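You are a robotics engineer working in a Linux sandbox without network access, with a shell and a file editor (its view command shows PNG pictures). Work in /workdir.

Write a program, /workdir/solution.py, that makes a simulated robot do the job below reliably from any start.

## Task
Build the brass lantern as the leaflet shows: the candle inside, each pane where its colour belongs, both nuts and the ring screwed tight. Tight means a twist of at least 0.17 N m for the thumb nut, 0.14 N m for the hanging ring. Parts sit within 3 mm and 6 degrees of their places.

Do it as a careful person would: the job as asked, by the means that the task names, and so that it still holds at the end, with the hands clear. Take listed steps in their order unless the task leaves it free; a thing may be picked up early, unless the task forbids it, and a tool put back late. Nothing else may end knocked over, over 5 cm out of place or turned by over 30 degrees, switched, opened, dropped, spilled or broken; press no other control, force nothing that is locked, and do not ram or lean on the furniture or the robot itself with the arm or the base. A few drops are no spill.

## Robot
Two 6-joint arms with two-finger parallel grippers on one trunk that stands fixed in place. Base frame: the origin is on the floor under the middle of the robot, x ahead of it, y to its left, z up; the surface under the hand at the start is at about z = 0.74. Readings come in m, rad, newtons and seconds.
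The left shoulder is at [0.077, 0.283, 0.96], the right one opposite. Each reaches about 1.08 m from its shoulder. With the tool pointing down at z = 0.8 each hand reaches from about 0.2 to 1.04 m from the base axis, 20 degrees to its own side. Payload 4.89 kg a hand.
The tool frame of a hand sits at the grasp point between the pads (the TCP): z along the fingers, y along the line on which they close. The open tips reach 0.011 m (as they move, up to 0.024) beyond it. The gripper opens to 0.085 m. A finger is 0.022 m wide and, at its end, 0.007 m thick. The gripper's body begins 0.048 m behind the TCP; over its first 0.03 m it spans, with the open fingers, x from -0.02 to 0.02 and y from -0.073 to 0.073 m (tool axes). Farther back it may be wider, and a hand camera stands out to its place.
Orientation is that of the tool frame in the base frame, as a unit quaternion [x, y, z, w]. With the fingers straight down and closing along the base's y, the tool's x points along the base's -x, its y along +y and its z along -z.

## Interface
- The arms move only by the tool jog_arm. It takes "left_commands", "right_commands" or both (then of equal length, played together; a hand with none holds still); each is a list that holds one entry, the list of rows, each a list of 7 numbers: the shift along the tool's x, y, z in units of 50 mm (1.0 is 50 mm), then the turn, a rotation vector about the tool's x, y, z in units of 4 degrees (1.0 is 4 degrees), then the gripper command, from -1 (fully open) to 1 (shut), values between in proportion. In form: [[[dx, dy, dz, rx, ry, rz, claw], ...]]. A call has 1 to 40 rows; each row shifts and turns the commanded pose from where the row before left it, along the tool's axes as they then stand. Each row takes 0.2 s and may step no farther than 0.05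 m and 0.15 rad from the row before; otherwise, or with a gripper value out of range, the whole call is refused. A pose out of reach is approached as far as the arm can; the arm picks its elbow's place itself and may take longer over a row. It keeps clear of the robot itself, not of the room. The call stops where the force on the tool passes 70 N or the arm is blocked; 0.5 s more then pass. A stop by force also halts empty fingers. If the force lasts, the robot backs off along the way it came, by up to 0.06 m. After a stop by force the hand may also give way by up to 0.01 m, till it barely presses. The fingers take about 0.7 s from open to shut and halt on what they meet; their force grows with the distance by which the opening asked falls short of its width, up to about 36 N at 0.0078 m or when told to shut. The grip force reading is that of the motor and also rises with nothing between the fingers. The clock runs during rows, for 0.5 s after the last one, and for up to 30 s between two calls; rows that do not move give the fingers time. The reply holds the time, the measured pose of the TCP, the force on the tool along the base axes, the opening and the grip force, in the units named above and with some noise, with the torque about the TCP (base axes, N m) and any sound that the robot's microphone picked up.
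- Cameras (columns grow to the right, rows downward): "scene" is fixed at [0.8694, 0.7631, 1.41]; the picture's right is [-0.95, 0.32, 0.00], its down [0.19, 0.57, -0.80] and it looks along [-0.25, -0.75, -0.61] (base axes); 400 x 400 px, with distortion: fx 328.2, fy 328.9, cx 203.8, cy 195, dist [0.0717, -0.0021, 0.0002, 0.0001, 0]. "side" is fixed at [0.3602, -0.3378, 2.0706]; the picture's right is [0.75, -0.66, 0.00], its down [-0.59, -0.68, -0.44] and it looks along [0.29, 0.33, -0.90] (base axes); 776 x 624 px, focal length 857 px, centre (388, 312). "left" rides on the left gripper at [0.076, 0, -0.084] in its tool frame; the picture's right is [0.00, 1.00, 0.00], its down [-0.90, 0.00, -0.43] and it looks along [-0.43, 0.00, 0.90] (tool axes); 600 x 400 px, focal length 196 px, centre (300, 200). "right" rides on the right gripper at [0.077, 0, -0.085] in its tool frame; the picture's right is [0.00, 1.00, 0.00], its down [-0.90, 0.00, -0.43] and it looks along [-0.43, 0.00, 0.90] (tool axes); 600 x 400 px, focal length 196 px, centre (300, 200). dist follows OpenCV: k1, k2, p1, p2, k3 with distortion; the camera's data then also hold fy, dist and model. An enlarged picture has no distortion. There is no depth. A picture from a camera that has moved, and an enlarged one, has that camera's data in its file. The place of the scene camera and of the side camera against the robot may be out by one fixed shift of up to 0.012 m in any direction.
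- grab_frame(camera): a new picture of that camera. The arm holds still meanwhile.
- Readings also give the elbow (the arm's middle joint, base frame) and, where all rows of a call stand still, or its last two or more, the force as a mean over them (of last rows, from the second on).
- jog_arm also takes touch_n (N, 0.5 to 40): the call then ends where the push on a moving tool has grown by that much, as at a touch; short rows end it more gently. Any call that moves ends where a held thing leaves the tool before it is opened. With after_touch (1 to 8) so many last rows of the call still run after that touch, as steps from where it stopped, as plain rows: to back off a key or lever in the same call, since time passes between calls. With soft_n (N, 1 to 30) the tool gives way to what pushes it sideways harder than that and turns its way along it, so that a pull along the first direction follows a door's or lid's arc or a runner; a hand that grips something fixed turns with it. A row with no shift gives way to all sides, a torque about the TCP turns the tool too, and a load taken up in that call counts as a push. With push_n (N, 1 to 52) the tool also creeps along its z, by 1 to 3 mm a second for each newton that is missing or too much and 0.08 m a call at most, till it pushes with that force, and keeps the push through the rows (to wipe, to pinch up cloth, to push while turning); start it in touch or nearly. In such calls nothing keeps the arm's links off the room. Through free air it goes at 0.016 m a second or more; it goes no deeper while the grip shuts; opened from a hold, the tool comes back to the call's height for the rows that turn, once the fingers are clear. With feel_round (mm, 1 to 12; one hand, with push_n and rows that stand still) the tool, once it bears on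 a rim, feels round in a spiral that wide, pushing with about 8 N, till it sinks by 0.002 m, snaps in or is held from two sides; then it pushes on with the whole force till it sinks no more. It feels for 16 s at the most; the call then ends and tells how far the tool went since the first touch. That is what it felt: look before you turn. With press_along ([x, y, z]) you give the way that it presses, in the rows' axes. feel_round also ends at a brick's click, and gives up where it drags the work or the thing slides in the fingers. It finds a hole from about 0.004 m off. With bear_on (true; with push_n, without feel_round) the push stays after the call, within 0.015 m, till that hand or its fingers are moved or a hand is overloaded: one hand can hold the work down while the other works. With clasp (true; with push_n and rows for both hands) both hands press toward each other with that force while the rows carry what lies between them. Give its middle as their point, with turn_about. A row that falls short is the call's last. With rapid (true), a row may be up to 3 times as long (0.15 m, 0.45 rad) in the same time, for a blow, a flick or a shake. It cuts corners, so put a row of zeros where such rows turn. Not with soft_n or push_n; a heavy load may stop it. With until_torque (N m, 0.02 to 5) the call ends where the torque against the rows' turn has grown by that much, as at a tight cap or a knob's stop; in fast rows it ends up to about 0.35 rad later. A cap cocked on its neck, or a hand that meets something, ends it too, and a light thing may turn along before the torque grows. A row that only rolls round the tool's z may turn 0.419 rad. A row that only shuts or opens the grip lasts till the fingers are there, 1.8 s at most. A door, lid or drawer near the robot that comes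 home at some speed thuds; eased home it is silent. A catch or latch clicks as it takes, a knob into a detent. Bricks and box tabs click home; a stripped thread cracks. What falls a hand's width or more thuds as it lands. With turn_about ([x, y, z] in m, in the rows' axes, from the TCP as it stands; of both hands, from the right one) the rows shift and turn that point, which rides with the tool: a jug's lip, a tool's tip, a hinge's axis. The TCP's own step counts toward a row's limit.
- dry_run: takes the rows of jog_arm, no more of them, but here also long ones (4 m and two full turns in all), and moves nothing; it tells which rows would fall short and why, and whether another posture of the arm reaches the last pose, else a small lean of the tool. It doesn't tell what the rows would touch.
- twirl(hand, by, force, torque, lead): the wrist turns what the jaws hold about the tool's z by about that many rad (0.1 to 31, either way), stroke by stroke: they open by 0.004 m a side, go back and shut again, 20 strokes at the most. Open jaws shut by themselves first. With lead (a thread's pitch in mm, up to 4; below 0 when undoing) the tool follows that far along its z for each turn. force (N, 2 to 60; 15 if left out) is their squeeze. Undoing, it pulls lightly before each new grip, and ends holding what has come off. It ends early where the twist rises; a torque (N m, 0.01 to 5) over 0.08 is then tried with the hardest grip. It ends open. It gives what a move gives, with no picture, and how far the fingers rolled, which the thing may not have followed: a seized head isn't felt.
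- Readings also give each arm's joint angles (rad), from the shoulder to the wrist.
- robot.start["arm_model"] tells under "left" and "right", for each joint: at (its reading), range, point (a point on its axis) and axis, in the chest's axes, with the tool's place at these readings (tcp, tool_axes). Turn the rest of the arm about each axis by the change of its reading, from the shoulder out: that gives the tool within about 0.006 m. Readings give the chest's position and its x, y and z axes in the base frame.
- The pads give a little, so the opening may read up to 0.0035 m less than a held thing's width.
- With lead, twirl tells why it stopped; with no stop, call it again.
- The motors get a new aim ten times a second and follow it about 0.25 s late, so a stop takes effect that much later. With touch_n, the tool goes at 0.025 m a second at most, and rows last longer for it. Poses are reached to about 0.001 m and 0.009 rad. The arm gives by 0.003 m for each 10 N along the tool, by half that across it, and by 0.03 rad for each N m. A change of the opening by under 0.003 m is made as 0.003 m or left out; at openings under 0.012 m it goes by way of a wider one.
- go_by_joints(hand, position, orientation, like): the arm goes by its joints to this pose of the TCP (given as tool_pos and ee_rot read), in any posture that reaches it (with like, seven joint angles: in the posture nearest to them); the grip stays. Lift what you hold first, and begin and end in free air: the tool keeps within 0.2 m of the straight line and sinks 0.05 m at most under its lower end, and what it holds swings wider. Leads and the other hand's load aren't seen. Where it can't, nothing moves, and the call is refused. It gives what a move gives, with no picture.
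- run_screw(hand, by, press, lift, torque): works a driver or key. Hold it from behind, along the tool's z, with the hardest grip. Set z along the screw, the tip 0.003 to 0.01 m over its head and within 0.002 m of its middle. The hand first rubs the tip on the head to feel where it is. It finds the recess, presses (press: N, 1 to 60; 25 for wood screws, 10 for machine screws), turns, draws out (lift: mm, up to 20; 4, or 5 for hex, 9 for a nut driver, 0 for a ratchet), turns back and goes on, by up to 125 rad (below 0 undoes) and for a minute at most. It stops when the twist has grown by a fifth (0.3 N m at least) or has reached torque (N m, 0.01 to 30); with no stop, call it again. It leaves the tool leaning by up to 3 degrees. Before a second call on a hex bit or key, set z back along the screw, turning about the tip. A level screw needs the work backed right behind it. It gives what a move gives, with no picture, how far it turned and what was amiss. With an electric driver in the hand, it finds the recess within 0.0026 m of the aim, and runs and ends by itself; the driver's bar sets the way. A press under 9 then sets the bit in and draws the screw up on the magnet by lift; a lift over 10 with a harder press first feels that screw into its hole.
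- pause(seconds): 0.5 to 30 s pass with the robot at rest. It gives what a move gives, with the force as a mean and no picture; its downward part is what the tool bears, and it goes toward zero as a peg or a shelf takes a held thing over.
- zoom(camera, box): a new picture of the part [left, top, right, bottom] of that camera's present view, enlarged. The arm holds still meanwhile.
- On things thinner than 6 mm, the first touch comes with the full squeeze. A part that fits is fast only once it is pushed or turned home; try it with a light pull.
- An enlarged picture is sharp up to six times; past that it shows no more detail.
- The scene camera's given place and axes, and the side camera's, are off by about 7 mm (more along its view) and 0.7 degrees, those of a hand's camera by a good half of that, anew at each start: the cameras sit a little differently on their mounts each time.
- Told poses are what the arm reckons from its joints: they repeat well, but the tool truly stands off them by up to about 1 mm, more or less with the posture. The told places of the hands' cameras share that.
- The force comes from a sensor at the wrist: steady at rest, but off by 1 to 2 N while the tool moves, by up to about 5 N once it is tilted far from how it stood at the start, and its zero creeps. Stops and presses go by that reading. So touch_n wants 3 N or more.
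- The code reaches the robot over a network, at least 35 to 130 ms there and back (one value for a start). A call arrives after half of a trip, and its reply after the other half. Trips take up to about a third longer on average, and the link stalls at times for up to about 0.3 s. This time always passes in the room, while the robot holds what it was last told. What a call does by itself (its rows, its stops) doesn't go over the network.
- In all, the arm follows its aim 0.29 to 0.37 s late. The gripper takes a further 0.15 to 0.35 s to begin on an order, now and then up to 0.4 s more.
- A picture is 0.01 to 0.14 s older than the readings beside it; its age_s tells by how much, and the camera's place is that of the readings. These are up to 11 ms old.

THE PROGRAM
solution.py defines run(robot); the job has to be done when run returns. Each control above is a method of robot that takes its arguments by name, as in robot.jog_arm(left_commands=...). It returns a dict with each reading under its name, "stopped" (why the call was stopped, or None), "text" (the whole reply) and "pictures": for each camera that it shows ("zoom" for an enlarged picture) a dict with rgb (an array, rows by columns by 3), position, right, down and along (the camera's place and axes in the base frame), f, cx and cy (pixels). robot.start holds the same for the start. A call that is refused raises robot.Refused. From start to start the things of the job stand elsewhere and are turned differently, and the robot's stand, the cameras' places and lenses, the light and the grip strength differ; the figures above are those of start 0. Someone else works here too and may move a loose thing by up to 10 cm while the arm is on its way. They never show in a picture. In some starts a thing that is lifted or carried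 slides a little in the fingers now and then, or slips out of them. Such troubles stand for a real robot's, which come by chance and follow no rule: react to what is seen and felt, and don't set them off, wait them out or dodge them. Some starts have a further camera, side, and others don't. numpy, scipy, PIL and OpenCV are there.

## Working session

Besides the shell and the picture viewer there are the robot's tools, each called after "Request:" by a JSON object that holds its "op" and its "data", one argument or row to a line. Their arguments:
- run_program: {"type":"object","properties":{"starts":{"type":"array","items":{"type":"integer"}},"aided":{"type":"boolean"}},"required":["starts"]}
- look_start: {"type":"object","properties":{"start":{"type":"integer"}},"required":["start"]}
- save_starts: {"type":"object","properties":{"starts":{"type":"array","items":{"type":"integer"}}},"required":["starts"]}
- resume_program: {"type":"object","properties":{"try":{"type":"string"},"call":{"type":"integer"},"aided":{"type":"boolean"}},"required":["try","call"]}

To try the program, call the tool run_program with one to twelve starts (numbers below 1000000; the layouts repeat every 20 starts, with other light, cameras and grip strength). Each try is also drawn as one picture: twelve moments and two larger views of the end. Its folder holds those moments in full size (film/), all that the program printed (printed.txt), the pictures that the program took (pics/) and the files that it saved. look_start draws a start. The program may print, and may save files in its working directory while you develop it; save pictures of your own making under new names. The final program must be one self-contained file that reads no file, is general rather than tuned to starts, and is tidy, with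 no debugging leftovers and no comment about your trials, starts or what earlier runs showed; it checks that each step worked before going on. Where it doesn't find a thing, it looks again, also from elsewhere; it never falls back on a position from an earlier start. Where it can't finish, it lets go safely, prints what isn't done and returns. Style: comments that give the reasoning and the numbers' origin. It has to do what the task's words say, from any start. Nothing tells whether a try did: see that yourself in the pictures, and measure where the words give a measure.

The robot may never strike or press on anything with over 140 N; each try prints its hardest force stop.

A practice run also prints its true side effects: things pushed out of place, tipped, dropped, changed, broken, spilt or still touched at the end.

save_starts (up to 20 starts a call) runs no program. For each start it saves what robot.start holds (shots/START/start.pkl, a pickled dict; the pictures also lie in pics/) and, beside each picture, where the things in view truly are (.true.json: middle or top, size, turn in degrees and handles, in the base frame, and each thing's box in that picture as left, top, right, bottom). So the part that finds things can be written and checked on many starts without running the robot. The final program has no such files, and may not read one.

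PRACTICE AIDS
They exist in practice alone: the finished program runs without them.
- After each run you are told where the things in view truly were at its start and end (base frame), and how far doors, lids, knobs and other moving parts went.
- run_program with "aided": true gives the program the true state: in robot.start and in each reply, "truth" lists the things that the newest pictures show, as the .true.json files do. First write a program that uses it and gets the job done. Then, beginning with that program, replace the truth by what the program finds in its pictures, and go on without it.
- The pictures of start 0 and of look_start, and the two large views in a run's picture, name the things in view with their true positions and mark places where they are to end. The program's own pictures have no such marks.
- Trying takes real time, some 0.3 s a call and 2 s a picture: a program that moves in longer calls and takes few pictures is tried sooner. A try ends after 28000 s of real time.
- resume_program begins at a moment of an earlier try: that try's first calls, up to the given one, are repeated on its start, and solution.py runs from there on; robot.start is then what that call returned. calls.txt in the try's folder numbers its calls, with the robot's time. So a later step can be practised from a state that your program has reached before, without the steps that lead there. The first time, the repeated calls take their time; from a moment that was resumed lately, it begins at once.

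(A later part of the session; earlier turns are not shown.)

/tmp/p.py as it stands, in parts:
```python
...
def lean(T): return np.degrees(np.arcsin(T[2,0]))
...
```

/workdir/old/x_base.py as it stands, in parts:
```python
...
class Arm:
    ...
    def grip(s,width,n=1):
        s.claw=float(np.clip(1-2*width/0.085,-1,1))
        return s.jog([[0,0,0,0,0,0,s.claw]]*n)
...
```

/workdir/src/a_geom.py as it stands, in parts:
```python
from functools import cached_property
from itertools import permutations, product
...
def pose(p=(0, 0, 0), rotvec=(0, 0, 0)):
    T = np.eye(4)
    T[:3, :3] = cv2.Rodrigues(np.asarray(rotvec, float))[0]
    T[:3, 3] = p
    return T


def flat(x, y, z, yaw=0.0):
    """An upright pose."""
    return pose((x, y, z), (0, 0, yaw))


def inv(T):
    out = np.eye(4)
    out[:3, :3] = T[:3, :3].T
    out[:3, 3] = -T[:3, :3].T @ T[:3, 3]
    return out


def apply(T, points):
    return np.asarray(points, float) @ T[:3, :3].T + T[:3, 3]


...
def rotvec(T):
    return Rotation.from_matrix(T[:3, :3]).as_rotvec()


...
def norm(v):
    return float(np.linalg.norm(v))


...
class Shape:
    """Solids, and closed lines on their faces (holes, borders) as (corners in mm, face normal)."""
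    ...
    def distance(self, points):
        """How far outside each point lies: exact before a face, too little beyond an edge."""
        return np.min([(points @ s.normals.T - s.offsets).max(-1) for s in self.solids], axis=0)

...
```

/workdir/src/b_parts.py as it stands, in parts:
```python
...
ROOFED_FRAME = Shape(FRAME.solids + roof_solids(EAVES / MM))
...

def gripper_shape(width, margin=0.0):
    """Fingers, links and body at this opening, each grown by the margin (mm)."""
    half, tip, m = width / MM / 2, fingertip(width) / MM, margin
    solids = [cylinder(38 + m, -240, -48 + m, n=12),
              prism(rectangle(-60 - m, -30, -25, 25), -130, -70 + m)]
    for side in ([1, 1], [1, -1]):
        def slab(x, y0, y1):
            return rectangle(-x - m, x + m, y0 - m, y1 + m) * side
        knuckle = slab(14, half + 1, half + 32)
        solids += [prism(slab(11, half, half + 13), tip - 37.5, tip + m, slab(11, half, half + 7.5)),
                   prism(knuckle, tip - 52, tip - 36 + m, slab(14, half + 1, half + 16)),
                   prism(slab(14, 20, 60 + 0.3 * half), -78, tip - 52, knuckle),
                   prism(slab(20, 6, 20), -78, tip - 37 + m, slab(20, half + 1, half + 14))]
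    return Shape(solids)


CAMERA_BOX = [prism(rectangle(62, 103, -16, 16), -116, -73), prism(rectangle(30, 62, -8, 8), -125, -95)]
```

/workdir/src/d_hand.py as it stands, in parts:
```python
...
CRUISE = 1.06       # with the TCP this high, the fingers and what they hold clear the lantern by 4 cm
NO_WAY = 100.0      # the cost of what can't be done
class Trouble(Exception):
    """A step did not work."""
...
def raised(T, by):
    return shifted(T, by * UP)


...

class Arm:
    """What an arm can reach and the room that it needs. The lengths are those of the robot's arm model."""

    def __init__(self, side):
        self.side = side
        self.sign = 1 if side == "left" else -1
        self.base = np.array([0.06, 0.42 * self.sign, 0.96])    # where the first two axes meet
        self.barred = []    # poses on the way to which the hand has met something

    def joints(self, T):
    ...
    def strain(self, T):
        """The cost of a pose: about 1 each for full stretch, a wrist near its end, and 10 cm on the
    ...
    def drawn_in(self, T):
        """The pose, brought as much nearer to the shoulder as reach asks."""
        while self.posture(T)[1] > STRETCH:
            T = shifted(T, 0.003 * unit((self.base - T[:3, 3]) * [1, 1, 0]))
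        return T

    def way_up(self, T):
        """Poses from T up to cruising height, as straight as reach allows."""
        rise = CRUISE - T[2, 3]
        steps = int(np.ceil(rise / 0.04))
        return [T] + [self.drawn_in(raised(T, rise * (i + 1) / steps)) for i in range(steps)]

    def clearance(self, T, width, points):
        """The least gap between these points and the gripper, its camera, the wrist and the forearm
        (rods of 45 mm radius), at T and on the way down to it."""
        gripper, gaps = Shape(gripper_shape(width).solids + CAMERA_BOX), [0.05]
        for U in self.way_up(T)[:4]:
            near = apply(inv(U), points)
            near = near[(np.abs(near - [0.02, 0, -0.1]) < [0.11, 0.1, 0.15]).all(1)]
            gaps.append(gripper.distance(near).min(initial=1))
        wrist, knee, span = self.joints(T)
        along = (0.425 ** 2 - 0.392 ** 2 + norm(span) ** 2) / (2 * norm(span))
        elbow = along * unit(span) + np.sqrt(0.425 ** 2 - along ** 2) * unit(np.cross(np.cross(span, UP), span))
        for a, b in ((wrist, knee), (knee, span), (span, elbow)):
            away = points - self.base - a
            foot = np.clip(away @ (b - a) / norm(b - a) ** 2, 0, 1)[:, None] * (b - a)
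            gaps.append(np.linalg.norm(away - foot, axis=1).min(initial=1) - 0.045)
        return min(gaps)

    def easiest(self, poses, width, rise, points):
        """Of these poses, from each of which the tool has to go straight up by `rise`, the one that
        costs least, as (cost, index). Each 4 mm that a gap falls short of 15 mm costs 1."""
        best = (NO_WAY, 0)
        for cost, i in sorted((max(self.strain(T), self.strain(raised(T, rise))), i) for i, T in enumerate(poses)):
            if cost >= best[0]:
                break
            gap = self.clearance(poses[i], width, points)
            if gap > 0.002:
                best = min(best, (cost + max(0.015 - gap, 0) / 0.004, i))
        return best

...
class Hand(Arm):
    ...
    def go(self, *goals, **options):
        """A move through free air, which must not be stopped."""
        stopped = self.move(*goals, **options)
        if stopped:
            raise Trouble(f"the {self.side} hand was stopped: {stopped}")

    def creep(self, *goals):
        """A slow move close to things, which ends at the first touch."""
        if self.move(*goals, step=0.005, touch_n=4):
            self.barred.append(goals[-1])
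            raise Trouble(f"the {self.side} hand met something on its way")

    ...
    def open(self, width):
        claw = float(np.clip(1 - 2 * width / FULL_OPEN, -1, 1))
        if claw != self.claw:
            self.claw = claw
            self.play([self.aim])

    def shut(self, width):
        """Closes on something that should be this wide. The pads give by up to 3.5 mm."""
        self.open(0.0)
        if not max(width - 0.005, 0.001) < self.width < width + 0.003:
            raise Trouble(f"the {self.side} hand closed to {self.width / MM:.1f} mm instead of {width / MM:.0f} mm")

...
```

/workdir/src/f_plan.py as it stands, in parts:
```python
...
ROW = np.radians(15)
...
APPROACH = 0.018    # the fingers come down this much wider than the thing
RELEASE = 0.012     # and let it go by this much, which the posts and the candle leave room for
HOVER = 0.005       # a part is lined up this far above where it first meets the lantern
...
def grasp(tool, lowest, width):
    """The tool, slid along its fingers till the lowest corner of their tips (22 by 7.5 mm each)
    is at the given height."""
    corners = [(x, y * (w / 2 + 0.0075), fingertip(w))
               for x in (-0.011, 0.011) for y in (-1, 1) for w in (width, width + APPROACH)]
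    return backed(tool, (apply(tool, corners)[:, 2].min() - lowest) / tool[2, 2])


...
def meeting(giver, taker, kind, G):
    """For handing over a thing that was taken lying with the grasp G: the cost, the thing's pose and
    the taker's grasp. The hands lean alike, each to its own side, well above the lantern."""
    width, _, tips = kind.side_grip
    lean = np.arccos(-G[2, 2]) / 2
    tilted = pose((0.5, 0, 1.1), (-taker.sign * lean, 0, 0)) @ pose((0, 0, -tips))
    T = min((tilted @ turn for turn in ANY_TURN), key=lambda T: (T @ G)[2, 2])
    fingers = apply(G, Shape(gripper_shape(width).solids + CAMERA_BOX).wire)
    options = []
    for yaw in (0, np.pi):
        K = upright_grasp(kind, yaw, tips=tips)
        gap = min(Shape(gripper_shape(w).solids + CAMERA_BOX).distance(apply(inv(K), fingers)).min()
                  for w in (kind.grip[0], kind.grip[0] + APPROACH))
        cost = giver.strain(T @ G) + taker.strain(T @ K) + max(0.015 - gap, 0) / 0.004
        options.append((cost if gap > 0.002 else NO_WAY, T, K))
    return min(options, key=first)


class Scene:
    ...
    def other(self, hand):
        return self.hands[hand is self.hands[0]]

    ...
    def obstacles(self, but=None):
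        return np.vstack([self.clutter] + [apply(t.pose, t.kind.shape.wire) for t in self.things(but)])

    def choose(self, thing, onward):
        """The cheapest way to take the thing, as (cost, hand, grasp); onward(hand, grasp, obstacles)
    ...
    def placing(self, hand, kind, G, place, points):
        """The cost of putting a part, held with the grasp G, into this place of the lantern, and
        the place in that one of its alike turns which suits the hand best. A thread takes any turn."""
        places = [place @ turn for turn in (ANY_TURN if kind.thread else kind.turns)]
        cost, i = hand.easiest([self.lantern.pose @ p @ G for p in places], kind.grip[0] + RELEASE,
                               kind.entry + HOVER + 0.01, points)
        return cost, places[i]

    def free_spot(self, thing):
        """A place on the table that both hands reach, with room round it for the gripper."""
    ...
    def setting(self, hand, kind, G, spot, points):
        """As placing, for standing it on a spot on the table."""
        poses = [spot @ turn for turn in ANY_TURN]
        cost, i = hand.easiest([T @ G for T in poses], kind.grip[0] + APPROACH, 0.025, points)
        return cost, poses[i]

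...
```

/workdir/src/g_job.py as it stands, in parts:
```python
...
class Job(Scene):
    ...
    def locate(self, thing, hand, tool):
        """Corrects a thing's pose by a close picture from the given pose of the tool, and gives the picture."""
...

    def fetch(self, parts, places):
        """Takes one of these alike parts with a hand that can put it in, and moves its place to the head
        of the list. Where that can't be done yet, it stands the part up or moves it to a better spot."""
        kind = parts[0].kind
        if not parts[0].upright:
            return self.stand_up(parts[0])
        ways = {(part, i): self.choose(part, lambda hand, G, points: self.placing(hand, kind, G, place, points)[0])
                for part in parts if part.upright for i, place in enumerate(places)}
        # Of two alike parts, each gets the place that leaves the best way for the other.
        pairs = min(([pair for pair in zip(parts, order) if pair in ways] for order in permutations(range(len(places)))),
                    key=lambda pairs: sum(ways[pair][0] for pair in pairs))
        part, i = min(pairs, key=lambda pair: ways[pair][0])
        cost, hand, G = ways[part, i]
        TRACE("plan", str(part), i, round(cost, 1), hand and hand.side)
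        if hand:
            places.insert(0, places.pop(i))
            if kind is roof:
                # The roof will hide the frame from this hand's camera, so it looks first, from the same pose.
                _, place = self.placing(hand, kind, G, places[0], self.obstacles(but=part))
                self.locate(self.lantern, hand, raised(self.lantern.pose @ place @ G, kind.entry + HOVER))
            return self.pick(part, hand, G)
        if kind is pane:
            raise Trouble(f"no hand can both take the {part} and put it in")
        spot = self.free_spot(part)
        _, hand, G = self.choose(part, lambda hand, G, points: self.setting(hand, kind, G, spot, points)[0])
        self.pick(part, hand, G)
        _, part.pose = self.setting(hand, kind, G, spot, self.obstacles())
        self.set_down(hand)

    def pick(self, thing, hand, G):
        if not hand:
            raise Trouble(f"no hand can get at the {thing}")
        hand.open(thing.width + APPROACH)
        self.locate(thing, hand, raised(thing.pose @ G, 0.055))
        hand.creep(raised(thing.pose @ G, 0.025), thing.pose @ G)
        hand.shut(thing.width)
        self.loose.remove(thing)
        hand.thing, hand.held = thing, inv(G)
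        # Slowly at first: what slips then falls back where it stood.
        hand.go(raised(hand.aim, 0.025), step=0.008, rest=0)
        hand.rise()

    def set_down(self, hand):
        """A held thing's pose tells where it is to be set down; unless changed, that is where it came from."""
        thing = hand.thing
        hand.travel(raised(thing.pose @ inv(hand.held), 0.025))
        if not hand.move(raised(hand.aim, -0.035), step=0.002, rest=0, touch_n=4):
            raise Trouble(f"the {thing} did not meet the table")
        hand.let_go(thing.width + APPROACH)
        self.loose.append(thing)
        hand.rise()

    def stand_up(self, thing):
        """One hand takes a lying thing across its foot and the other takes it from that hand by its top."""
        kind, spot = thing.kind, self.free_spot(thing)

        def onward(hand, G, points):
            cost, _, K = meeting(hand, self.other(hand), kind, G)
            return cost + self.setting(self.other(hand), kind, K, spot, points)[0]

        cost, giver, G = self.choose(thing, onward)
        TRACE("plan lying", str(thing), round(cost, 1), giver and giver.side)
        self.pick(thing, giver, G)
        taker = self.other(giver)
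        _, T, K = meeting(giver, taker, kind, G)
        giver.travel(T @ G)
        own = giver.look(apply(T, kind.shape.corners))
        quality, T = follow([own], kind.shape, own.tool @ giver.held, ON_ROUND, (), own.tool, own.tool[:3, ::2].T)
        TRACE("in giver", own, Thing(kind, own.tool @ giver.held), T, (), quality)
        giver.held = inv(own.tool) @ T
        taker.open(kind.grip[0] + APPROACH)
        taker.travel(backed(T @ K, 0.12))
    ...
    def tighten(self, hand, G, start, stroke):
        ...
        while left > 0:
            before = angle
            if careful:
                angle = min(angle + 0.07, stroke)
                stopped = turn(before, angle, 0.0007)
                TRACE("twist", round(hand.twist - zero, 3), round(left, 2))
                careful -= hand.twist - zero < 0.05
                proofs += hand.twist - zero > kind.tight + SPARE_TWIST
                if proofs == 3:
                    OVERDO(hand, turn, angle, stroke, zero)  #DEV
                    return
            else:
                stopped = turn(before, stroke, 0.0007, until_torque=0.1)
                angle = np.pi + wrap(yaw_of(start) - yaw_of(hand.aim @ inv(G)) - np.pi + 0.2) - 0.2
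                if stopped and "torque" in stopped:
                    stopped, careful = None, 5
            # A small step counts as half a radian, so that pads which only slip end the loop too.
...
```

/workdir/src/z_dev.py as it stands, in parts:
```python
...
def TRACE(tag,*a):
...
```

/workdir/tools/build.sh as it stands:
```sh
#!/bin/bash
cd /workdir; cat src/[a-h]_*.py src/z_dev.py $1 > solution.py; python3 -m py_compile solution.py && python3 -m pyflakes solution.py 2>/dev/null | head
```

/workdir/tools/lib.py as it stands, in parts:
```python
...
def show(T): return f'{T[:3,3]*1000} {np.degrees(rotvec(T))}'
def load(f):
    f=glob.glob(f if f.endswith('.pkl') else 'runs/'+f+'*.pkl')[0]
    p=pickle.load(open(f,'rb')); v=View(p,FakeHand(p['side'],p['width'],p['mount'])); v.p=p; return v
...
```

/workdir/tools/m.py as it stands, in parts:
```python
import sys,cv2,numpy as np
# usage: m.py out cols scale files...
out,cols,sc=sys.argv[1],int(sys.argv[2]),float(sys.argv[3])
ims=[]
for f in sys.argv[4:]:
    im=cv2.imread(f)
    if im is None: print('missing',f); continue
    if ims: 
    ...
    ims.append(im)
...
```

View /workdir/v/a.png

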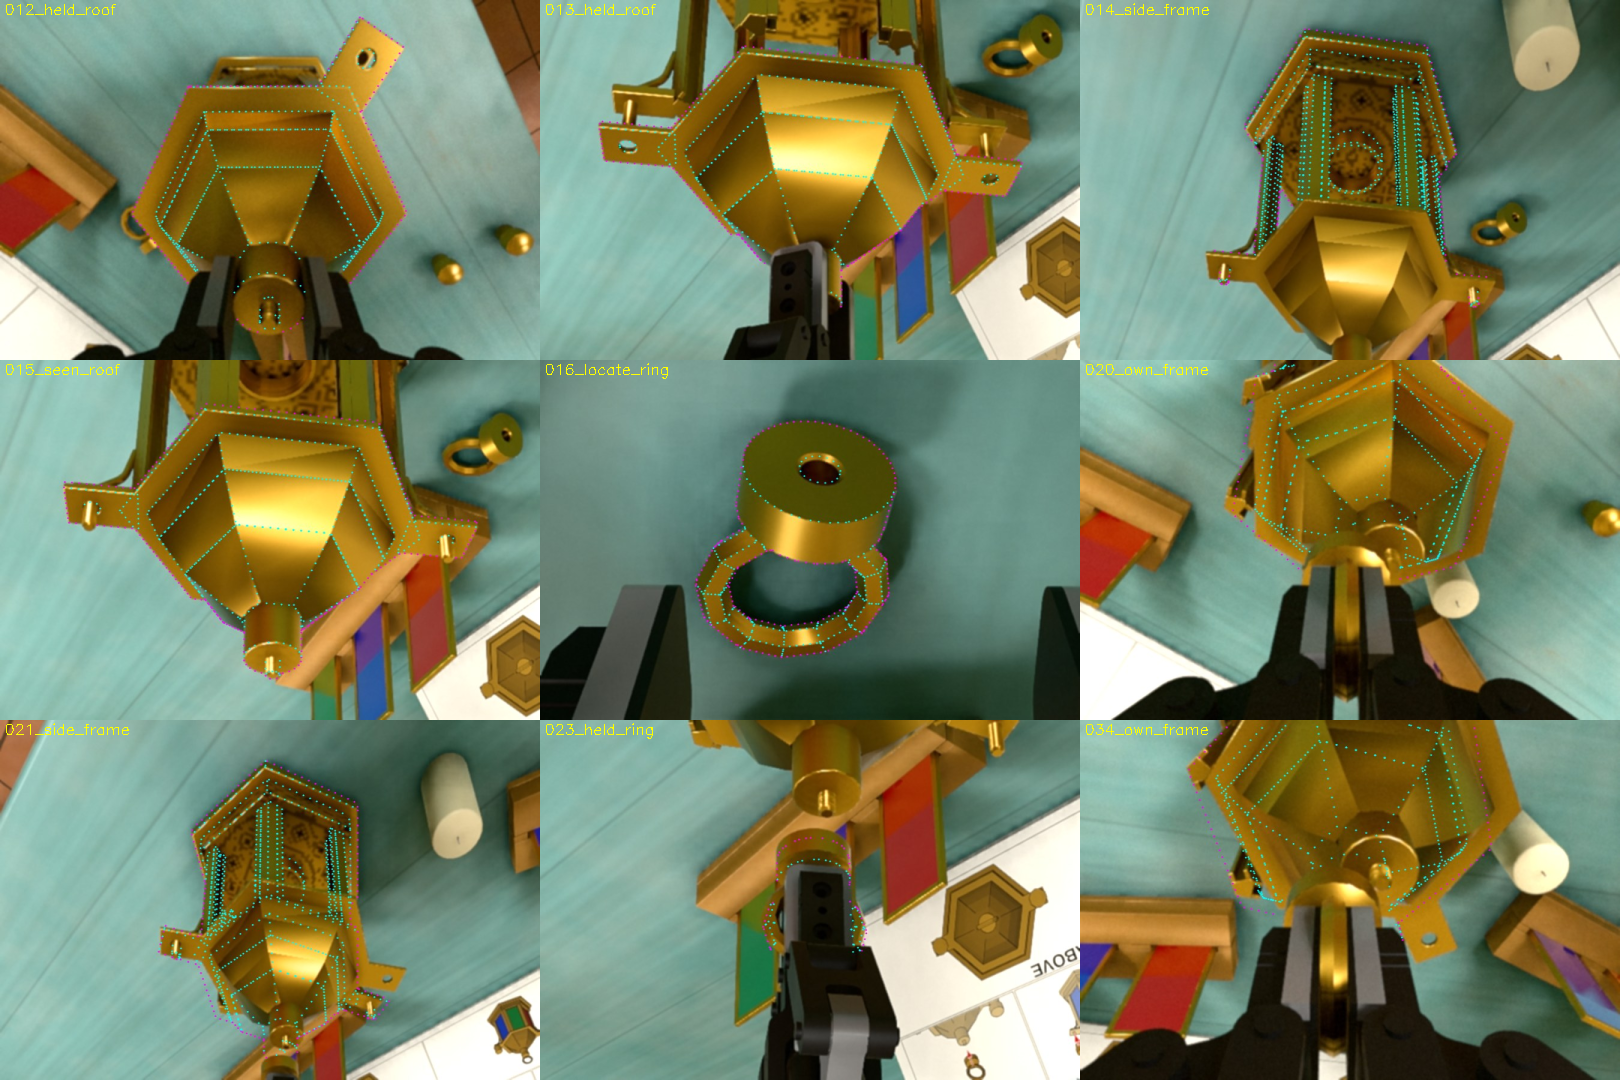

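```bash
cd /workdir; cat > /tmp/k.py <<'EOF'
exec(open('/workdir/tools/lib.py').read())
v=load('014_start48/016'); R=v.p['poses'][0]; tool0=v.tool
F=load('014_start48/009').p['poses'][0]
pts=apply(F,ROOFED_FRAME.wire)
arm=Arm('left')
print(show(tool0))
# the grasp after the look: same lean, turned with the ring
a=np.radians(-9.0)
T=flat(.8922,.0266,.7676)@flat(0,0,0,a)@pose(rotvec=rotvec(tool0))
T0=raised(tool0,-.055)
for name,U,w in(('planned',T0,.044),('real',T,.044),('real shut',T,.0256)):
    g=Shape(gripper_shape(w).solids+CAMERA_BOX)
    print(name,'clearance',arm.clearance(U,w,pts))
    print([ (round(z*1000),round(g.distance(apply(inv(arm.drawn_in(raised(U,z))),pts)).min()*1000,1)) for z in np.arange(0,.2,.01)])
print([W[:3,3] for W in arm.way_up(raised(T,.025))])
EOF
python3 /tmp/k.py; python3 tools/m.py v/a.png 2 1 runs/014_start48/film/{04,05}*.png
```

```text
[891.35  26.21 823.19] [114.33 131.78   9.12]
planned clearance 0.001587020230916501
[(0, np.float64(5.3)), (10, np.float64(5.8)), (20, np.float64(6.2)), (30, np.float64(5.0)), (40, np.float64(1.6)), (50, np.float64(2.3)), (60, np.float64(3.2)), (70, np.float64(4.4)), (80, np.float64(4.5)), (90, np.float64(5.9)), (100, np.float64(8.1)), (110, np.float64(12.7)), (120, np.float64(18.3)), (130, np.float64(22.8)), (140, np.float64(26.4)), (150, np.float64(30.3)), (160, np.float64(33.1)), (170, np.float64(35.9)), (180, np.float64(41.0)), (190, np.float64(43.9))]
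real clearance -0.0027753667745878258
[(0, np.float64(6.3)), (10, np.float64(7.3)), (20, np.float64(7.5)), (30, np.float64(2.2)), (40, np.float64(-3.2)), (50, np.float64(-5.6)), (60, np.float64(-4.1)), (70, np.float64(-2.2)), (80, np.float64(-1.1)), (90, np.float64(1.9)), (100, np.float64(8.7)), (110, np.float64(14.7)), (120, np.float64(17.7)), (130, np.float64(26.3)), (140, np.float64(26.8)), (150, np.float64(33.6)), (160, np.float64(36.4)), (170, np.float64(39.2)), (180, np.float64(42.0)), (190, np.float64(49.5))]
real shut clearance -0.0023112059075309725
[(0, np.float64(6.3)), (10, np.float64(7.6)), (20, np.float64(8.1)), (30, np.float64(2.2)), (40, np.float64(-3.2)), (50, np.float64(-4.0)), (60, np.float64(-2.2)), (70, np.float64(-1.1)), (80, np.float64(3.7)), (90, np.float64(7.0)), (100, np.float64(13.4)), (110, np.float64(20.6)), (120, np.float64(28.2)), (130, np.float64(29.5)), (140, np.float64(35.0)), (150, np.float64(41.2)), (160, np.float64(43.0)), (170, np.float64(48.0)), (180, np.float64(50.8)), (190, np.float64(51.0))]
[array([0.89, 0.03, 0.79]), array([0.89, 0.03, 0.83]), array([0.89, 0.03, 0.87]), array([0.89, 0.03, 0.91]), array([0.89, 0.03, 0.95]), array([0.88, 0.03, 0.98]), array([0.87, 0.04, 1.02]), array([0.86, 0.04, 1.06])]
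```

```bash
cd /workdir; cat /tmp/p.py; grep -n "OVERDO\|TWIST\|TOUCH\|TURN\|SEEN\|HELD\|TROUBLE\|GIVER\|TAKER\|LOCATE.*ring\|STOP.*torque" runs/014_start41/log.txt runs/014_start55/log.txt | cut -c15-190
```

```text
exec(open('/workdir/tools/lib.py').read())
import sys
K={k.name:k for k in(frame,rack,roof,candle,pane,nut,ring)}
class H(Arm):
    def __init__(s,side): super().__init__(side); s.mount=told_mount(side)
def slot(d): return flat(0,0,0,np.radians(d))@flat(SLOT_OUT,0,DECK,np.pi/2)
STEPS=[(candle,None,[flat(0,0,DECK)])]+[(pane,c,[slot(a),slot(a+180)]) for c,a in(('red',30),('green',90),('blue',150))]+[(roof,None,[flat(0,0,EAVES)]),(nut,None,[flat(x,0,EAVES+EAR) for x in(STUD_OUT,-STUD_OUT)]),(ring,None,[flat(0,0,EAVES+ROOF_KNOB)])]
def lean(T): return np.degrees(np.arcsin(T[2,0]))
def simulate(s,disturb=None):
    things,cl,inland=pickle.load(open(f'/tmp/world{s}.pkl','rb'))
    sc=Scene([H('left'),H('right')]); T=[Thing(K[n],U,c) for n,U,c in things]; sc.lantern=T[0]; sc.loose=T[1:]; sc.clutter=cl; sc.inland=inland
    out=[]; t0=time.time()
    for kind,colour,places in STEPS:
        places=list(places); n=0
        while places:
            n+=1
            if n>6: out.append('LOOP'); break
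            parts=[t for t in sc.loose if t.kind is kind and t.colour==colour]
            ly=[t for t in parts if not t.upright]
            if ly:
                t=ly[0]; c,h,G=sc.choose(t,lambda h,G,p:meeting(h,sc.other(h),kind,G)[0])
                if h is None: out.append('NOLYING'); break
                _,M,Kk=meeting(h,sc.other(h),kind,G); out.append(f'lying {h.side[0]}{c:.1f}/{lean(t.pose@G):.0f},{np.degrees(np.arcsin((t.pose@G)[2,1])):.0f} gap{h.clearance(t.pose@G,t.width+APPROACH,sc.obstacles(t))*1000:.0f}')
                c,t.pose=sc.setting(sc.other(h),kind,Kk,sc.free_spot(t),sc.obstacles(t)); out.append(f'set{c:.1f}{t.pose[:2,3]}'); continue
            tab={(i,j):sc.choose(t,lambda h,G,p:sc.placing(h,kind,G,P,p)[0]) for i,t in enumerate(parts) for j,P in enumerate(places)}
            pairs=min((list(zip(range(len(parts)),o)) for o in permutations(range(len(places)))),key=lambda ps:sum(tab[p][0] for p in ps))
            i,j=min(pairs,key=lambda p:tab[p][0]); c,h,G=tab[i,j]; t=parts[i]
            if h is None:
                if kind is pane: out.append('NOPANE'); break
                spot=sc.free_spot(t); c,h,G=sc.choose(t,lambda h,G,p:sc.setting(h,kind,G,spot,p)[0])
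                if h is None: out.append('NOMOVE'); break
                t.pose=sc.setting(h,kind,G,spot,sc.obstacles(t))[1]; out.append(f'move {kind.name}{c:.1f}'); continue
            sc.loose.remove(t); _,P=sc.placing(h,kind,G,places.pop(j),sc.obstacles())
            U=raised(sc.lantern.pose@P,kind.entry+HOVER); w=sc.watch_post(sc.other(h),Thing(kind,U),U@G)
            out.append(f'{kind.name[0]}:{h.side[0]}{c:.1f}'+(f'/{lean(G):.0f}' if abs(lean(G))>1 else '')+f'w{abs(np.degrees(np.arctan2(-w[1,2],-w[0,2]))):.0f}')
            if kind.thread:
                sc.built[t]=P; sc.fitted(); t1=time.time(); hh,GG,st,ang=sc.turning(t); out.append(f'[{hh.side[0]} {lean(GG):.0f} {np.degrees(ang):.0f} {time.time()-t1:.1f}s]')
            if kind is roof: sc.lantern.kind=roofed_frame
            else: sc.built[t]=P
    print(s,' '.join(out),f'{time.time()-t0:.0f}s',flush=True)
for s in map(int,sys.argv[1:]): simulate(s)
41/log.txt:45:HELD 012_held_roof roof q 0.84 [0.95, 0.75] moved [-0.83 -0.13 -0.38] [ 0.32  0.14 -0.03]
41/log.txt:49:TOUCH 0.3
41/log.txt:53:SEEN 015_seen_roof roof q 0.74  moved [ 0.28 -0.1  -0.01] [0. 0. 0.]
41/log.txt:58:LOCATE 016_locate_ring ring q 0.87  moved [-7.87  0.6   2.15] [ 0.   13.34 -3.72]
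41/log.txt:64:IN GIVER 017_ingiver_ring ring q 0.8  moved [-0.01  1.09 -0.3 ] [ 0.15  0.14 -0.95]
41/log.txt:68:FROM TAKER 018_fromtaker_ring ring q 0.85  moved [ 0.9  -1.07  0.06] [-0.23 -0.21 -0.46]
41/log.txt:80:LOCATE 019_locate_ring ring q 0.87  moved [-0.56  0.05  0.  ] [-0.   -0.   -0.15]
41/log.txt:91:HELD 022_held_ring ring q 0.71 [0.62, 0.74] moved [-0.12 -0.    0.39] [-0.    0.24 -0.  ]
41/log.txt:96:HELD 026_held_ring ring q 0.72 [0.74, 0.71] moved [ 0.11 -0.    0.06] [-0.   -0.06 -0.  ]
41/log.txt:100:TOUCH 4.0
41/log.txt:104:SEEN 029_seen_ring ring q 0.84  moved [-0.22 -0.11 -0.64] [-0. -0. -0.]
41/log.txt:109:TURN 031_turn_ring ring q 0.7  moved [0.04 0.09 3.94] [ 0.  -0.   0.1]
41/log.txt:114:TWIST 0.03 50.27
41/log.txt:116:TWIST 0.04 49.77
41/log.txt:137:    [133] jog_arm l 12 {'until_torque': 0.1} t=279.5 p=[689.7  59.1 988.3] F=[ 0.8 -1.3  0.2] T=[ 0.04  0.04 -0.17] w=5.9 q7=-0.473 STOP stopped in row 5 (left h
41/log.txt:139:TWIST 0.18 30.72
41/log.txt:141:TWIST 0.22 30.22
41/log.txt:143:TWIST 0.25 29.72
41/log.txt:145:TWIST 0.24 29.22
41/log.txt:147:OVERDO 0.64
41/log.txt:151:TURN 033_turn_ring ring q 0.51  moved [-0.3  -0.06  0.08] [-0.   -0.   -0.22]
41/log.txt:155:SEEN 035_seen_ring ring q 0.62  moved [-0.3  -0.31  0.69] [-0.  0. -0.]
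55/log.txt:45:HELD 012_held_roof roof q 0.88 [0.94, 0.83] moved [-0.04 -0.19 -0.97] [0.11 0.31 0.05]
55/log.txt:49:TOUCH -0.3
55/log.txt:53:SEEN 015_seen_roof roof q 0.76  moved [-0.05  0.37 -0.47] [ 0.  0. -0.]
55/log.txt:58:LOCATE 016_locate_ring ring q 0.9  moved [ 3.08 -0.02 -0.08] [ 0.   -4.69  1.31]
55/log.txt:64:IN GIVER 017_ingiver_ring ring q 0.88  moved [ 0.03  1.19 -0.77] [ 0.41 -0.18  0.75]
55/log.txt:68:FROM TAKER 018_fromtaker_ring ring q 0.88  moved [ 0.21  0.92 -0.63] [-0.07 -0.   -0.13]
55/log.txt:82:LOCATE 019_locate_ring ring q 0.89  moved [-1.49 -1.68  0.  ] [ 0.   -0.   -0.77]
55/log.txt:93:HELD 022_held_ring ring q 0.69 [0.65, 0.7] moved [-0.08  0.   -0.14] [ 0.    0.72 -0.  ]
55/log.txt:98:HELD 026_held_ring ring q 0.68 [0.69, 0.68] moved [ 0.09  0.   -0.15] [ 0.    0.06 -0.  ]
55/log.txt:102:TOUCH 3.2
55/log.txt:106:SEEN 029_seen_ring ring q 0.85  moved [ 0.32  0.01 -0.51] [ 0. -0. -0.]
55/log.txt:111:TURN 031_turn_ring ring q 0.61  moved [ 1.11 -0.27  1.48] [ 0.   -0.   -0.81]
55/log.txt:116:TWIST 0.04 50.27
55/log.txt:118:TWIST 0.03 49.77
55/log.txt:139:    [135] jog_arm l 12 {'until_torque': 0.1} t=279.6 p=[593.6 124.7 988.1] F=[ 0.3  0.9 -0.2] T=[-0.11  0.14 -0.12] w=6.0 q7=-2.759 STOP stopped in row 12 (left 
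55/log.txt:141:TWIST 0.07 30.86
55/log.txt:146:TWIST 0.18 30.36
55/log.txt:148:TWIST 0.2 29.86
55/log.txt:150:TWIST 0.24 29.36
55/log.txt:152:TWIST 0.23 28.86
55/log.txt:154:OVERDO 0.73
55/log.txt:158:TURN 033_turn_ring ring q 0.64  moved [-0.28 -0.07  0.94] [-0.   -0.   -0.23]
55/log.txt:162:SEEN 035_seen_ring ring q 0.82  moved [0.1  0.06 0.48] [ 0.  0. -0.]
```

```bash
cd /workdir; python3 - <<'EOF'
def sub(f,a,b):
    s=open(f).read(); assert s.count(a)==1,(f,a,s.count(a)); open(f,'w').write(s.replace(a,b))
d='src/d_hand.py'; g='src/g_job.py'; b='src/b_parts.py'
sub('src/a_geom.py','import cached_property','import cached_property, lru_cache')
sub(b,'def gripper_shape(width, margin=0.0):','@lru_cache\ndef gripper_shape(width, margin=0.0):')
sub(b,"60 + 0.3 * half), -78, tip - 52, knuckle),","63.5 + 0.23 * half), -78, tip - 52, knuckle),")
sub(d,'''    def way_up(self, T):
        """Poses from T up to cruising height, as straight as reach allows."""
        rise = CRUISE - T[2, 3]
        steps = int(np.ceil(rise / 0.04))
''','''    def way_up(self, T, step=0.04):
        """Poses from T up to cruising height, as straight as reach allows."""
        rise = CRUISE - T[2, 3]
        steps = int(np.ceil(rise / step))
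''')
sub(d,'''        for U in self.way_up(T)[:4]:
            near = apply(inv(U), points)
            near = near[(np.abs(near - [0.02, 0, -0.1]) < [0.11, 0.1, 0.15]).all(1)]
            gaps.append(gripper.distance(near).min(initial=1))
''','''        around = points[np.linalg.norm((points - T[:3, 3])[:, :2], axis=1) < 0.2]
        for U in self.way_up(T, 0.01):
            around = around[around[:, 2] > U[2, 3] - 0.05]
            near = apply(inv(U), around)
            near = near[(np.abs(near - [0.02, 0, -0.1]) < [0.11, 0.1, 0.15]).all(1)]
            if len(near):
                gaps.append(gripper.distance(near).min())
''')
sub(d,'''        costs least, as (cost, index). Each 4 mm that a gap falls short of 15 mm costs 1."""''','''        costs least, as (cost, index)."""''')
sub(d,'''            gap = self.clearance(poses[i], width, points)
            if gap > 0.002:
                best = min(best, (cost + max(0.015 - gap, 0) / 0.004, i))
''','''            best = min(best, (cost + squeeze(self.clearance(poses[i], width, points)), i))
''')
sub(d,'''class Arm:
''','''def squeeze(gap):
    """The cost of passing a thing this closely: none at 15 mm, 1 at 10 mm, 4 at 5 mm. Places are
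    known to 2 mm, so less is no way."""
    return max(0.03 / gap - 2, 0) if gap > 0.002 else NO_WAY


class Arm:
''')
sub('src/f_plan.py','''        cost = giver.strain(T @ G) + taker.strain(T @ K) + max(0.015 - gap, 0) / 0.004
        options.append((cost if gap > 0.002 else NO_WAY, T, K))
''','''        options.append((giver.strain(T @ G) + taker.strain(T @ K) + squeeze(gap), T, K))
''')
sub(g,"if proofs == 3:","if proofs == 3 or hand.twist - zero > 2 * kind.tight:")
s=open('/tmp/p.py').read()
s=s.replace("            sc.loose.remove(t); _,P=","            g1=h.clearance(t.pose@G,t.width+APPROACH,sc.obstacles(t))*1000\n            sc.loose.remove(t); _,P=")
s=s.replace("+f'w{abs(np.degrees(np.arctan2(-w[1,2],-w[0,2]))):.0f}')","+''.join(f' <{n}{x:.0f}>' for n,x in(('t',g1),('p',h.clearance(sc.lantern.pose@P@G,kind.grip[0]+RELEASE,sc.obstacles())*1000)) if x<8))")
s=s.replace("out.append(f'[{hh.side[0]} {lean(GG):.0f} {np.degrees(ang):.0f} {time.time()-t1:.1f}s]')","out.append(f'[{hh.side[0]} {lean(GG):.0f} {np.degrees(ang):.0f} g{min(hh.clearance(st@flat(0,0,0,-a)@GG,kind.clear,sc.obstacles(t)) for a in np.arange(0,ang+.01,ROW))*1000:.0f}]')")
open('/tmp/p.py','w').write(s)
EOF
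ls /tmp/world*.pkl | wc -l; ls /tmp/world*.pkl | head -3; export OMP_NUM_THREADS=1 OPENBLAS_NUM_THREADS=1; (python3 /tmp/p.py $(seq 20 29) > /tmp/pa.txt 2>&1 &); python3 /tmp/p.py $(seq 30 39) > /tmp/pb.txt 2>&1; sleep 15; cat /tmp/pa.txt /tmp/pb.txt
```

```text
20
/tmp/world20.pkl
/tmp/world21.pkl
/tmp/world22.pkl
20 c:l2.6 <p7> p:l1.5 p:r2.4 p:l1.8 p:r3.4 p:l1.6 p:r3.0 r:l1.8 n:l0.4 [l -0 315 g5] n:l0.5 [l -0 300 g5] lying l3.1/-8,-0 gap24 set0.0[ 0.62 -0.06] r:l3.7 <p6> [l -0 300 g20] 11s
21 c:l2.6 <p7> p:l1.5 p:r2.2 p:l1.4 p:r1.5 p:l1.7 p:r1.9 r:r0.6 n:l0.3 [l -0 315 g5] n:l0.3 [l -0 300 g5] lying r2.0/-0,0 gap38 set0.6[ 0.53 -0.06] r:l3.6 <p6> [l -0 315 g20] 14s
22 c:l2.5 <p7> p:l1.5 p:l1.9 p:l1.4 p:r2.2 p:l1.4 p:r2.0 r:r1.1 n:l0.6 [l -0 300 g5] n:l1.8/15 [l -0 300 g5] lying r2.4/-0,0 gap14 set1.1[ 0.57 -0.1 ] r:l4.2 <p6> [l -0 300 g20] 14s
23 c:l2.6 <p7> p:l1.5 p:r2.3 p:l1.6 p:r7.2/-15 <p5> p:r1.5 p:l2.4 r:r0.7/-8 n:l0.5 [l -0 300 g5] n:r2.0 [r -0 300 g5] lying l2.4/-0,0 gap50 set0.0[0.59 0.  ] r:r3.4/-8 <p6> [r -0 315 g20] 16s
24 c:l2.6 <p7> p:l1.5 p:r3.5/-8 <p7> p:r2.2 p:l7.4/-15 <p5> p:r1.8 p:l2.3 r:r1.3/-8 n:l0.5 [l -0 300 g5] n:r1.9 [r -0 300 g5] lying l2.0/-0,0 gap19 set0.0[0.62 0.  ] r:l3.6/-8 <p6> [l -0 300 g20] 14s
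25 c:r2.6 <p7> p:r1.5 p:l2.0 p:r1.9 p:l2.2 p:r1.6 p:l1.6 r:r0.0 n:l0.4 [r -0 315 g5] n:r0.5 [r -0 315 g5] lying r2.4/8,-0 gap13 set0.0[0.54 0.03] r:r3.5 <p6> [r -0 300 g20] 15s
26 c:l2.6 <p7> p:r1.5 p:l1.5 p:l1.6 p:r1.8 p:l1.3 p:r1.6 r:r0.0 n:l0.4 [l -0 300 g5] n:r0.8 [r -0 315 g5] lying r2.3/-0,-0 gap31 set0.0[0.45 0.  ] r:r3.2 <p6> [r -0 300 g20] 16s
27 c:r2.6 <p7> p:l1.5 p:r1.8 p:r1.4 p:l1.5 p:r1.5 p:l1.7 r:r0.2 n:l0.3 [l -0 315 g5] n:l0.4 [r -0 315 g5] lying r3.3/-0,8 gap13 set0.9[ 0.51 -0.09] r:r3.4 <p6> [r -0 315 g20] 17s
28 c:l2.6 <p7> p:l1.4 p:r10.4/22 <p3> p:l1.4 p:r2.6 p:l1.7 p:r4.8/-8 <p7> r:r0.3 n:l0.3 [l -0 315 g5] n:l0.5 [r -0 300 g5] lying r6.7/22,-0 gap13 set1.5[ 0.62 -0.15] r:r3.4 <p6> [l -0 300 g20] 13s
29 c:l2.6 <p7> p:l1.6 p:l2.3 p:l1.7 p:r3.2 p:l1.6 p:r2.8 r:l1.4 n:l0.5 [l -0 315 g5] n:l0.5 [l -0 315 g5] lying l2.1/-0,-0 gap20 set0.0[ 0.57 -0.04] r:l3.7 <p6> [l -0 300 g20] 12s
30 c:l2.8 <p7> p:l2.0 p:r2.1 p:l1.6 p:r2.6 p:r3.1 p:l3.1 r:r1.7/-8 n:r0.8 [l -0 300 g5] n:l1.3/-8 [l -0 315 g5] lying r2.4/-0,-0 gap33 set0.0[0.59 0.  ] r:l3.0 <p6> [l -0 315 g20] 15s
31 c:l2.5 <p7> p:l1.4 p:r3.5 p:l1.6 p:r3.9 p:l1.6 p:r2.6 r:l1.7 n:l0.4 [l -0 300 g5] n:l2.0/-8 [l -0 315 g5] lying l2.2/-0,-0 gap48 set0.0[ 0.62 -0.06] r:l3.7 <p6> [l -0 300 g20] 18s
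32 c:l2.8 <p7> p:l1.6 p:r1.6 p:l1.7 p:r2.1 p:l1.5 p:r1.7 r:r0.5 n:l0.5 [l -0 300 g5] n:l0.8 [r -0 300 g5] lying r5.9/15,14 gap7 set0.3[ 0.51 -0.03] r:l3.4 <p6> [l -0 315 g20] 19s
33 c:l2.6 <p7> p:l1.6 p:r1.7 p:r1.5 p:l1.6 p:l1.8 p:r1.9 r:r0.4 n:l0.3 [l -0 315 g5] n:l0.4 [l -0 300 g5] lying l2.0/-0,-0 gap29 set0.0[ 0.51 -0.13] r:r3.5 <p6> [l -0 300 g20] 14s
34 c:l2.6 <p7> p:l1.5 p:l1.5 p:l1.5 p:r2.2 p:l1.8 p:r2.6 r:r1.4 n:l0.3 [l -0 300 g5] n:l1.1 [l -0 315 g5] lying r2.3/-0,-0 gap17 set0.8[ 0.57 -0.07] r:l3.8 <p6> [l -0 300 g20] 18s
35 c:l2.5 <p7> p:l1.6 p:l2.2 p:l1.7 p:r2.9 p:l1.6 p:r2.5 r:r1.4 n:l0.5 [l -0 300 g5] n:l3.8/-22 [l -0 300 g5] lying r3.1/-0,8 gap14 set0.9[ 0.57 -0.09] r:l4.0 <p6> [l -0 315 g20] 33s
36 c:l2.6 <p7> p:l1.8 p:r2.0 p:l1.5 p:r1.5 p:r2.4 p:l2.8 r:r1.3/-8 n:r0.8 [l -0 315 g5] n:l1.3/-8 [l -0 300 g5] lying r3.5/-8,0 gap10 set0.0[0.57 0.  ] r:l3.0 <p6> [l -0 300 g20] 14s
37 c:l2.6 <p7> p:r1.5 p:l1.7 p:l1.4 p:r1.9 p:l1.4 p:r1.5 r:r0.3 n:r0.5 [r -0 300 g5] n:l1.1 [l -0 300 g5] lying r3.4/-0,-8 gap28 set1.4[ 0.57 -0.13] r:r3.3 <p6> [l -0 315 g20] 13s
38 c:l2.6 <p7> p:r2.1 p:l2.5 p:l1.5 p:r2.0 p:l1.7 p:r4.5/-8 <p7> r:r1.4/-8 n:l0.3 [l -0 300 g5] n:l1.7/-8 [l -15 165 g5] lying r2.0/-0,0 gap50 set0.0[0.59 0.  ] r:l3.2 <p6> [l -0 300 g20] 11s
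39 c:l2.6 <p7> p:l1.5 p:r2.2 p:l1.5 p:r1.7 p:l1.7 p:r1.8 r:r0.8 n:l0.3 [l -0 300 g5] n:l0.3 [l -0 315 g5] lying r2.3/-0,-0 gap49 set1.2[ 0.53 -0.12] r:r4.2 <p6> [l -0 300 g20] 13s
```

```bash
cd /workdir; python3 - <<'EOF'
def sub(f,a,b):
    s=open(f).read(); assert s.count(a)==1,(f,a,s.count(a)); open(f,'w').write(s.replace(a,b))
g='src/g_job.py'
s=open(g).read()
a=s.index("    def fetch("); b=s.index("    def set_down(")
s=s[:a]+'''    def fetch(self, parts, places):
        """Takes one of these alike parts with a hand that can put it in, and moves its place to the head
        of the list. Where that can't be done yet, it stands the part up or moves it to a better spot."""
        kind = parts[0].kind
        if not parts[0].upright:
            return self.stand_up(parts[0])

        def into(place):
            return lambda hand, G, points: self.placing(hand, kind, G, place, points)[0]

        ways = {(part, i): self.choose(part, into(place))
                for part in parts if part.upright for i, place in enumerate(places)}
        # Of two alike parts, each gets the place that leaves the best way for the other.
        pairs = min(([pair for pair in zip(parts, order) if pair in ways] for order in permutations(range(len(places)))),
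                    key=lambda pairs: sum(ways[pair][0] for pair in pairs))
        part, i = min(pairs, key=lambda pair: ways[pair][0])
        cost, hand, G = ways[part, i]
        TRACE("plan", str(part), i, round(cost, 1), hand and hand.side)
        if hand:
            places.insert(0, places.pop(i))
            if kind is roof:
                # The roof will hide the frame from this hand's camera, so it looks first, from the same pose.
                _, place = self.placing(hand, kind, G, places[0], self.obstacles(but=part))
                self.locate(self.lantern, hand, raised(self.lantern.pose @ place @ G, kind.entry + HOVER))
            self.pick(part, into(places[0]))
        elif kind is pane:
            raise Trouble(f"no hand can both take the {part} and put it in")
        else:
            spot = self.free_spot(part)
            hand, G = self.pick(part, lambda hand, G, points: self.setting(hand, kind, G, spot, points)[0])
            _, part.pose = self.setting(hand, kind, G, spot, self.obstacles())
            self.set_down(hand)

    def pick(self, thing, onward):
        """Takes a thing in the way that best suits what is then to be done, and gives the hand and its
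        grasp. Where the close look leaves less than 8 mm of room, the way is chosen once more."""
        for _ in range(2):
            _, hand, G = self.choose(thing, onward)
            if not hand:
                raise Trouble(f"no hand can get at the {thing}")
            hand.open(thing.width + APPROACH)
            self.locate(thing, hand, raised(thing.pose @ G, 0.055))
            if hand.clearance(thing.pose @ G, thing.width + APPROACH, self.obstacles(but=thing)) > 0.008:
                break
        hand.creep(raised(thing.pose @ G, 0.025), thing.pose @ G)
        hand.shut(thing.width)
        self.loose.remove(thing)
        hand.thing, hand.held = thing, inv(G)
        # Slowly at first: what slips then falls back where it stood.
        hand.go(raised(hand.aim, 0.025), step=0.008, rest=0)
        hand.rise()
        return hand, G

'''+s[b:]
open(g,'w').write(s)
sub(g,'''        cost, giver, G = self.choose(thing, onward)
        TRACE("plan lying", str(thing), round(cost, 1), giver and giver.side)
        self.pick(thing, giver, G)
''','''        giver, G = self.pick(thing, onward)
''')
EOF
tools/build.sh
```

```text
(no output)
```

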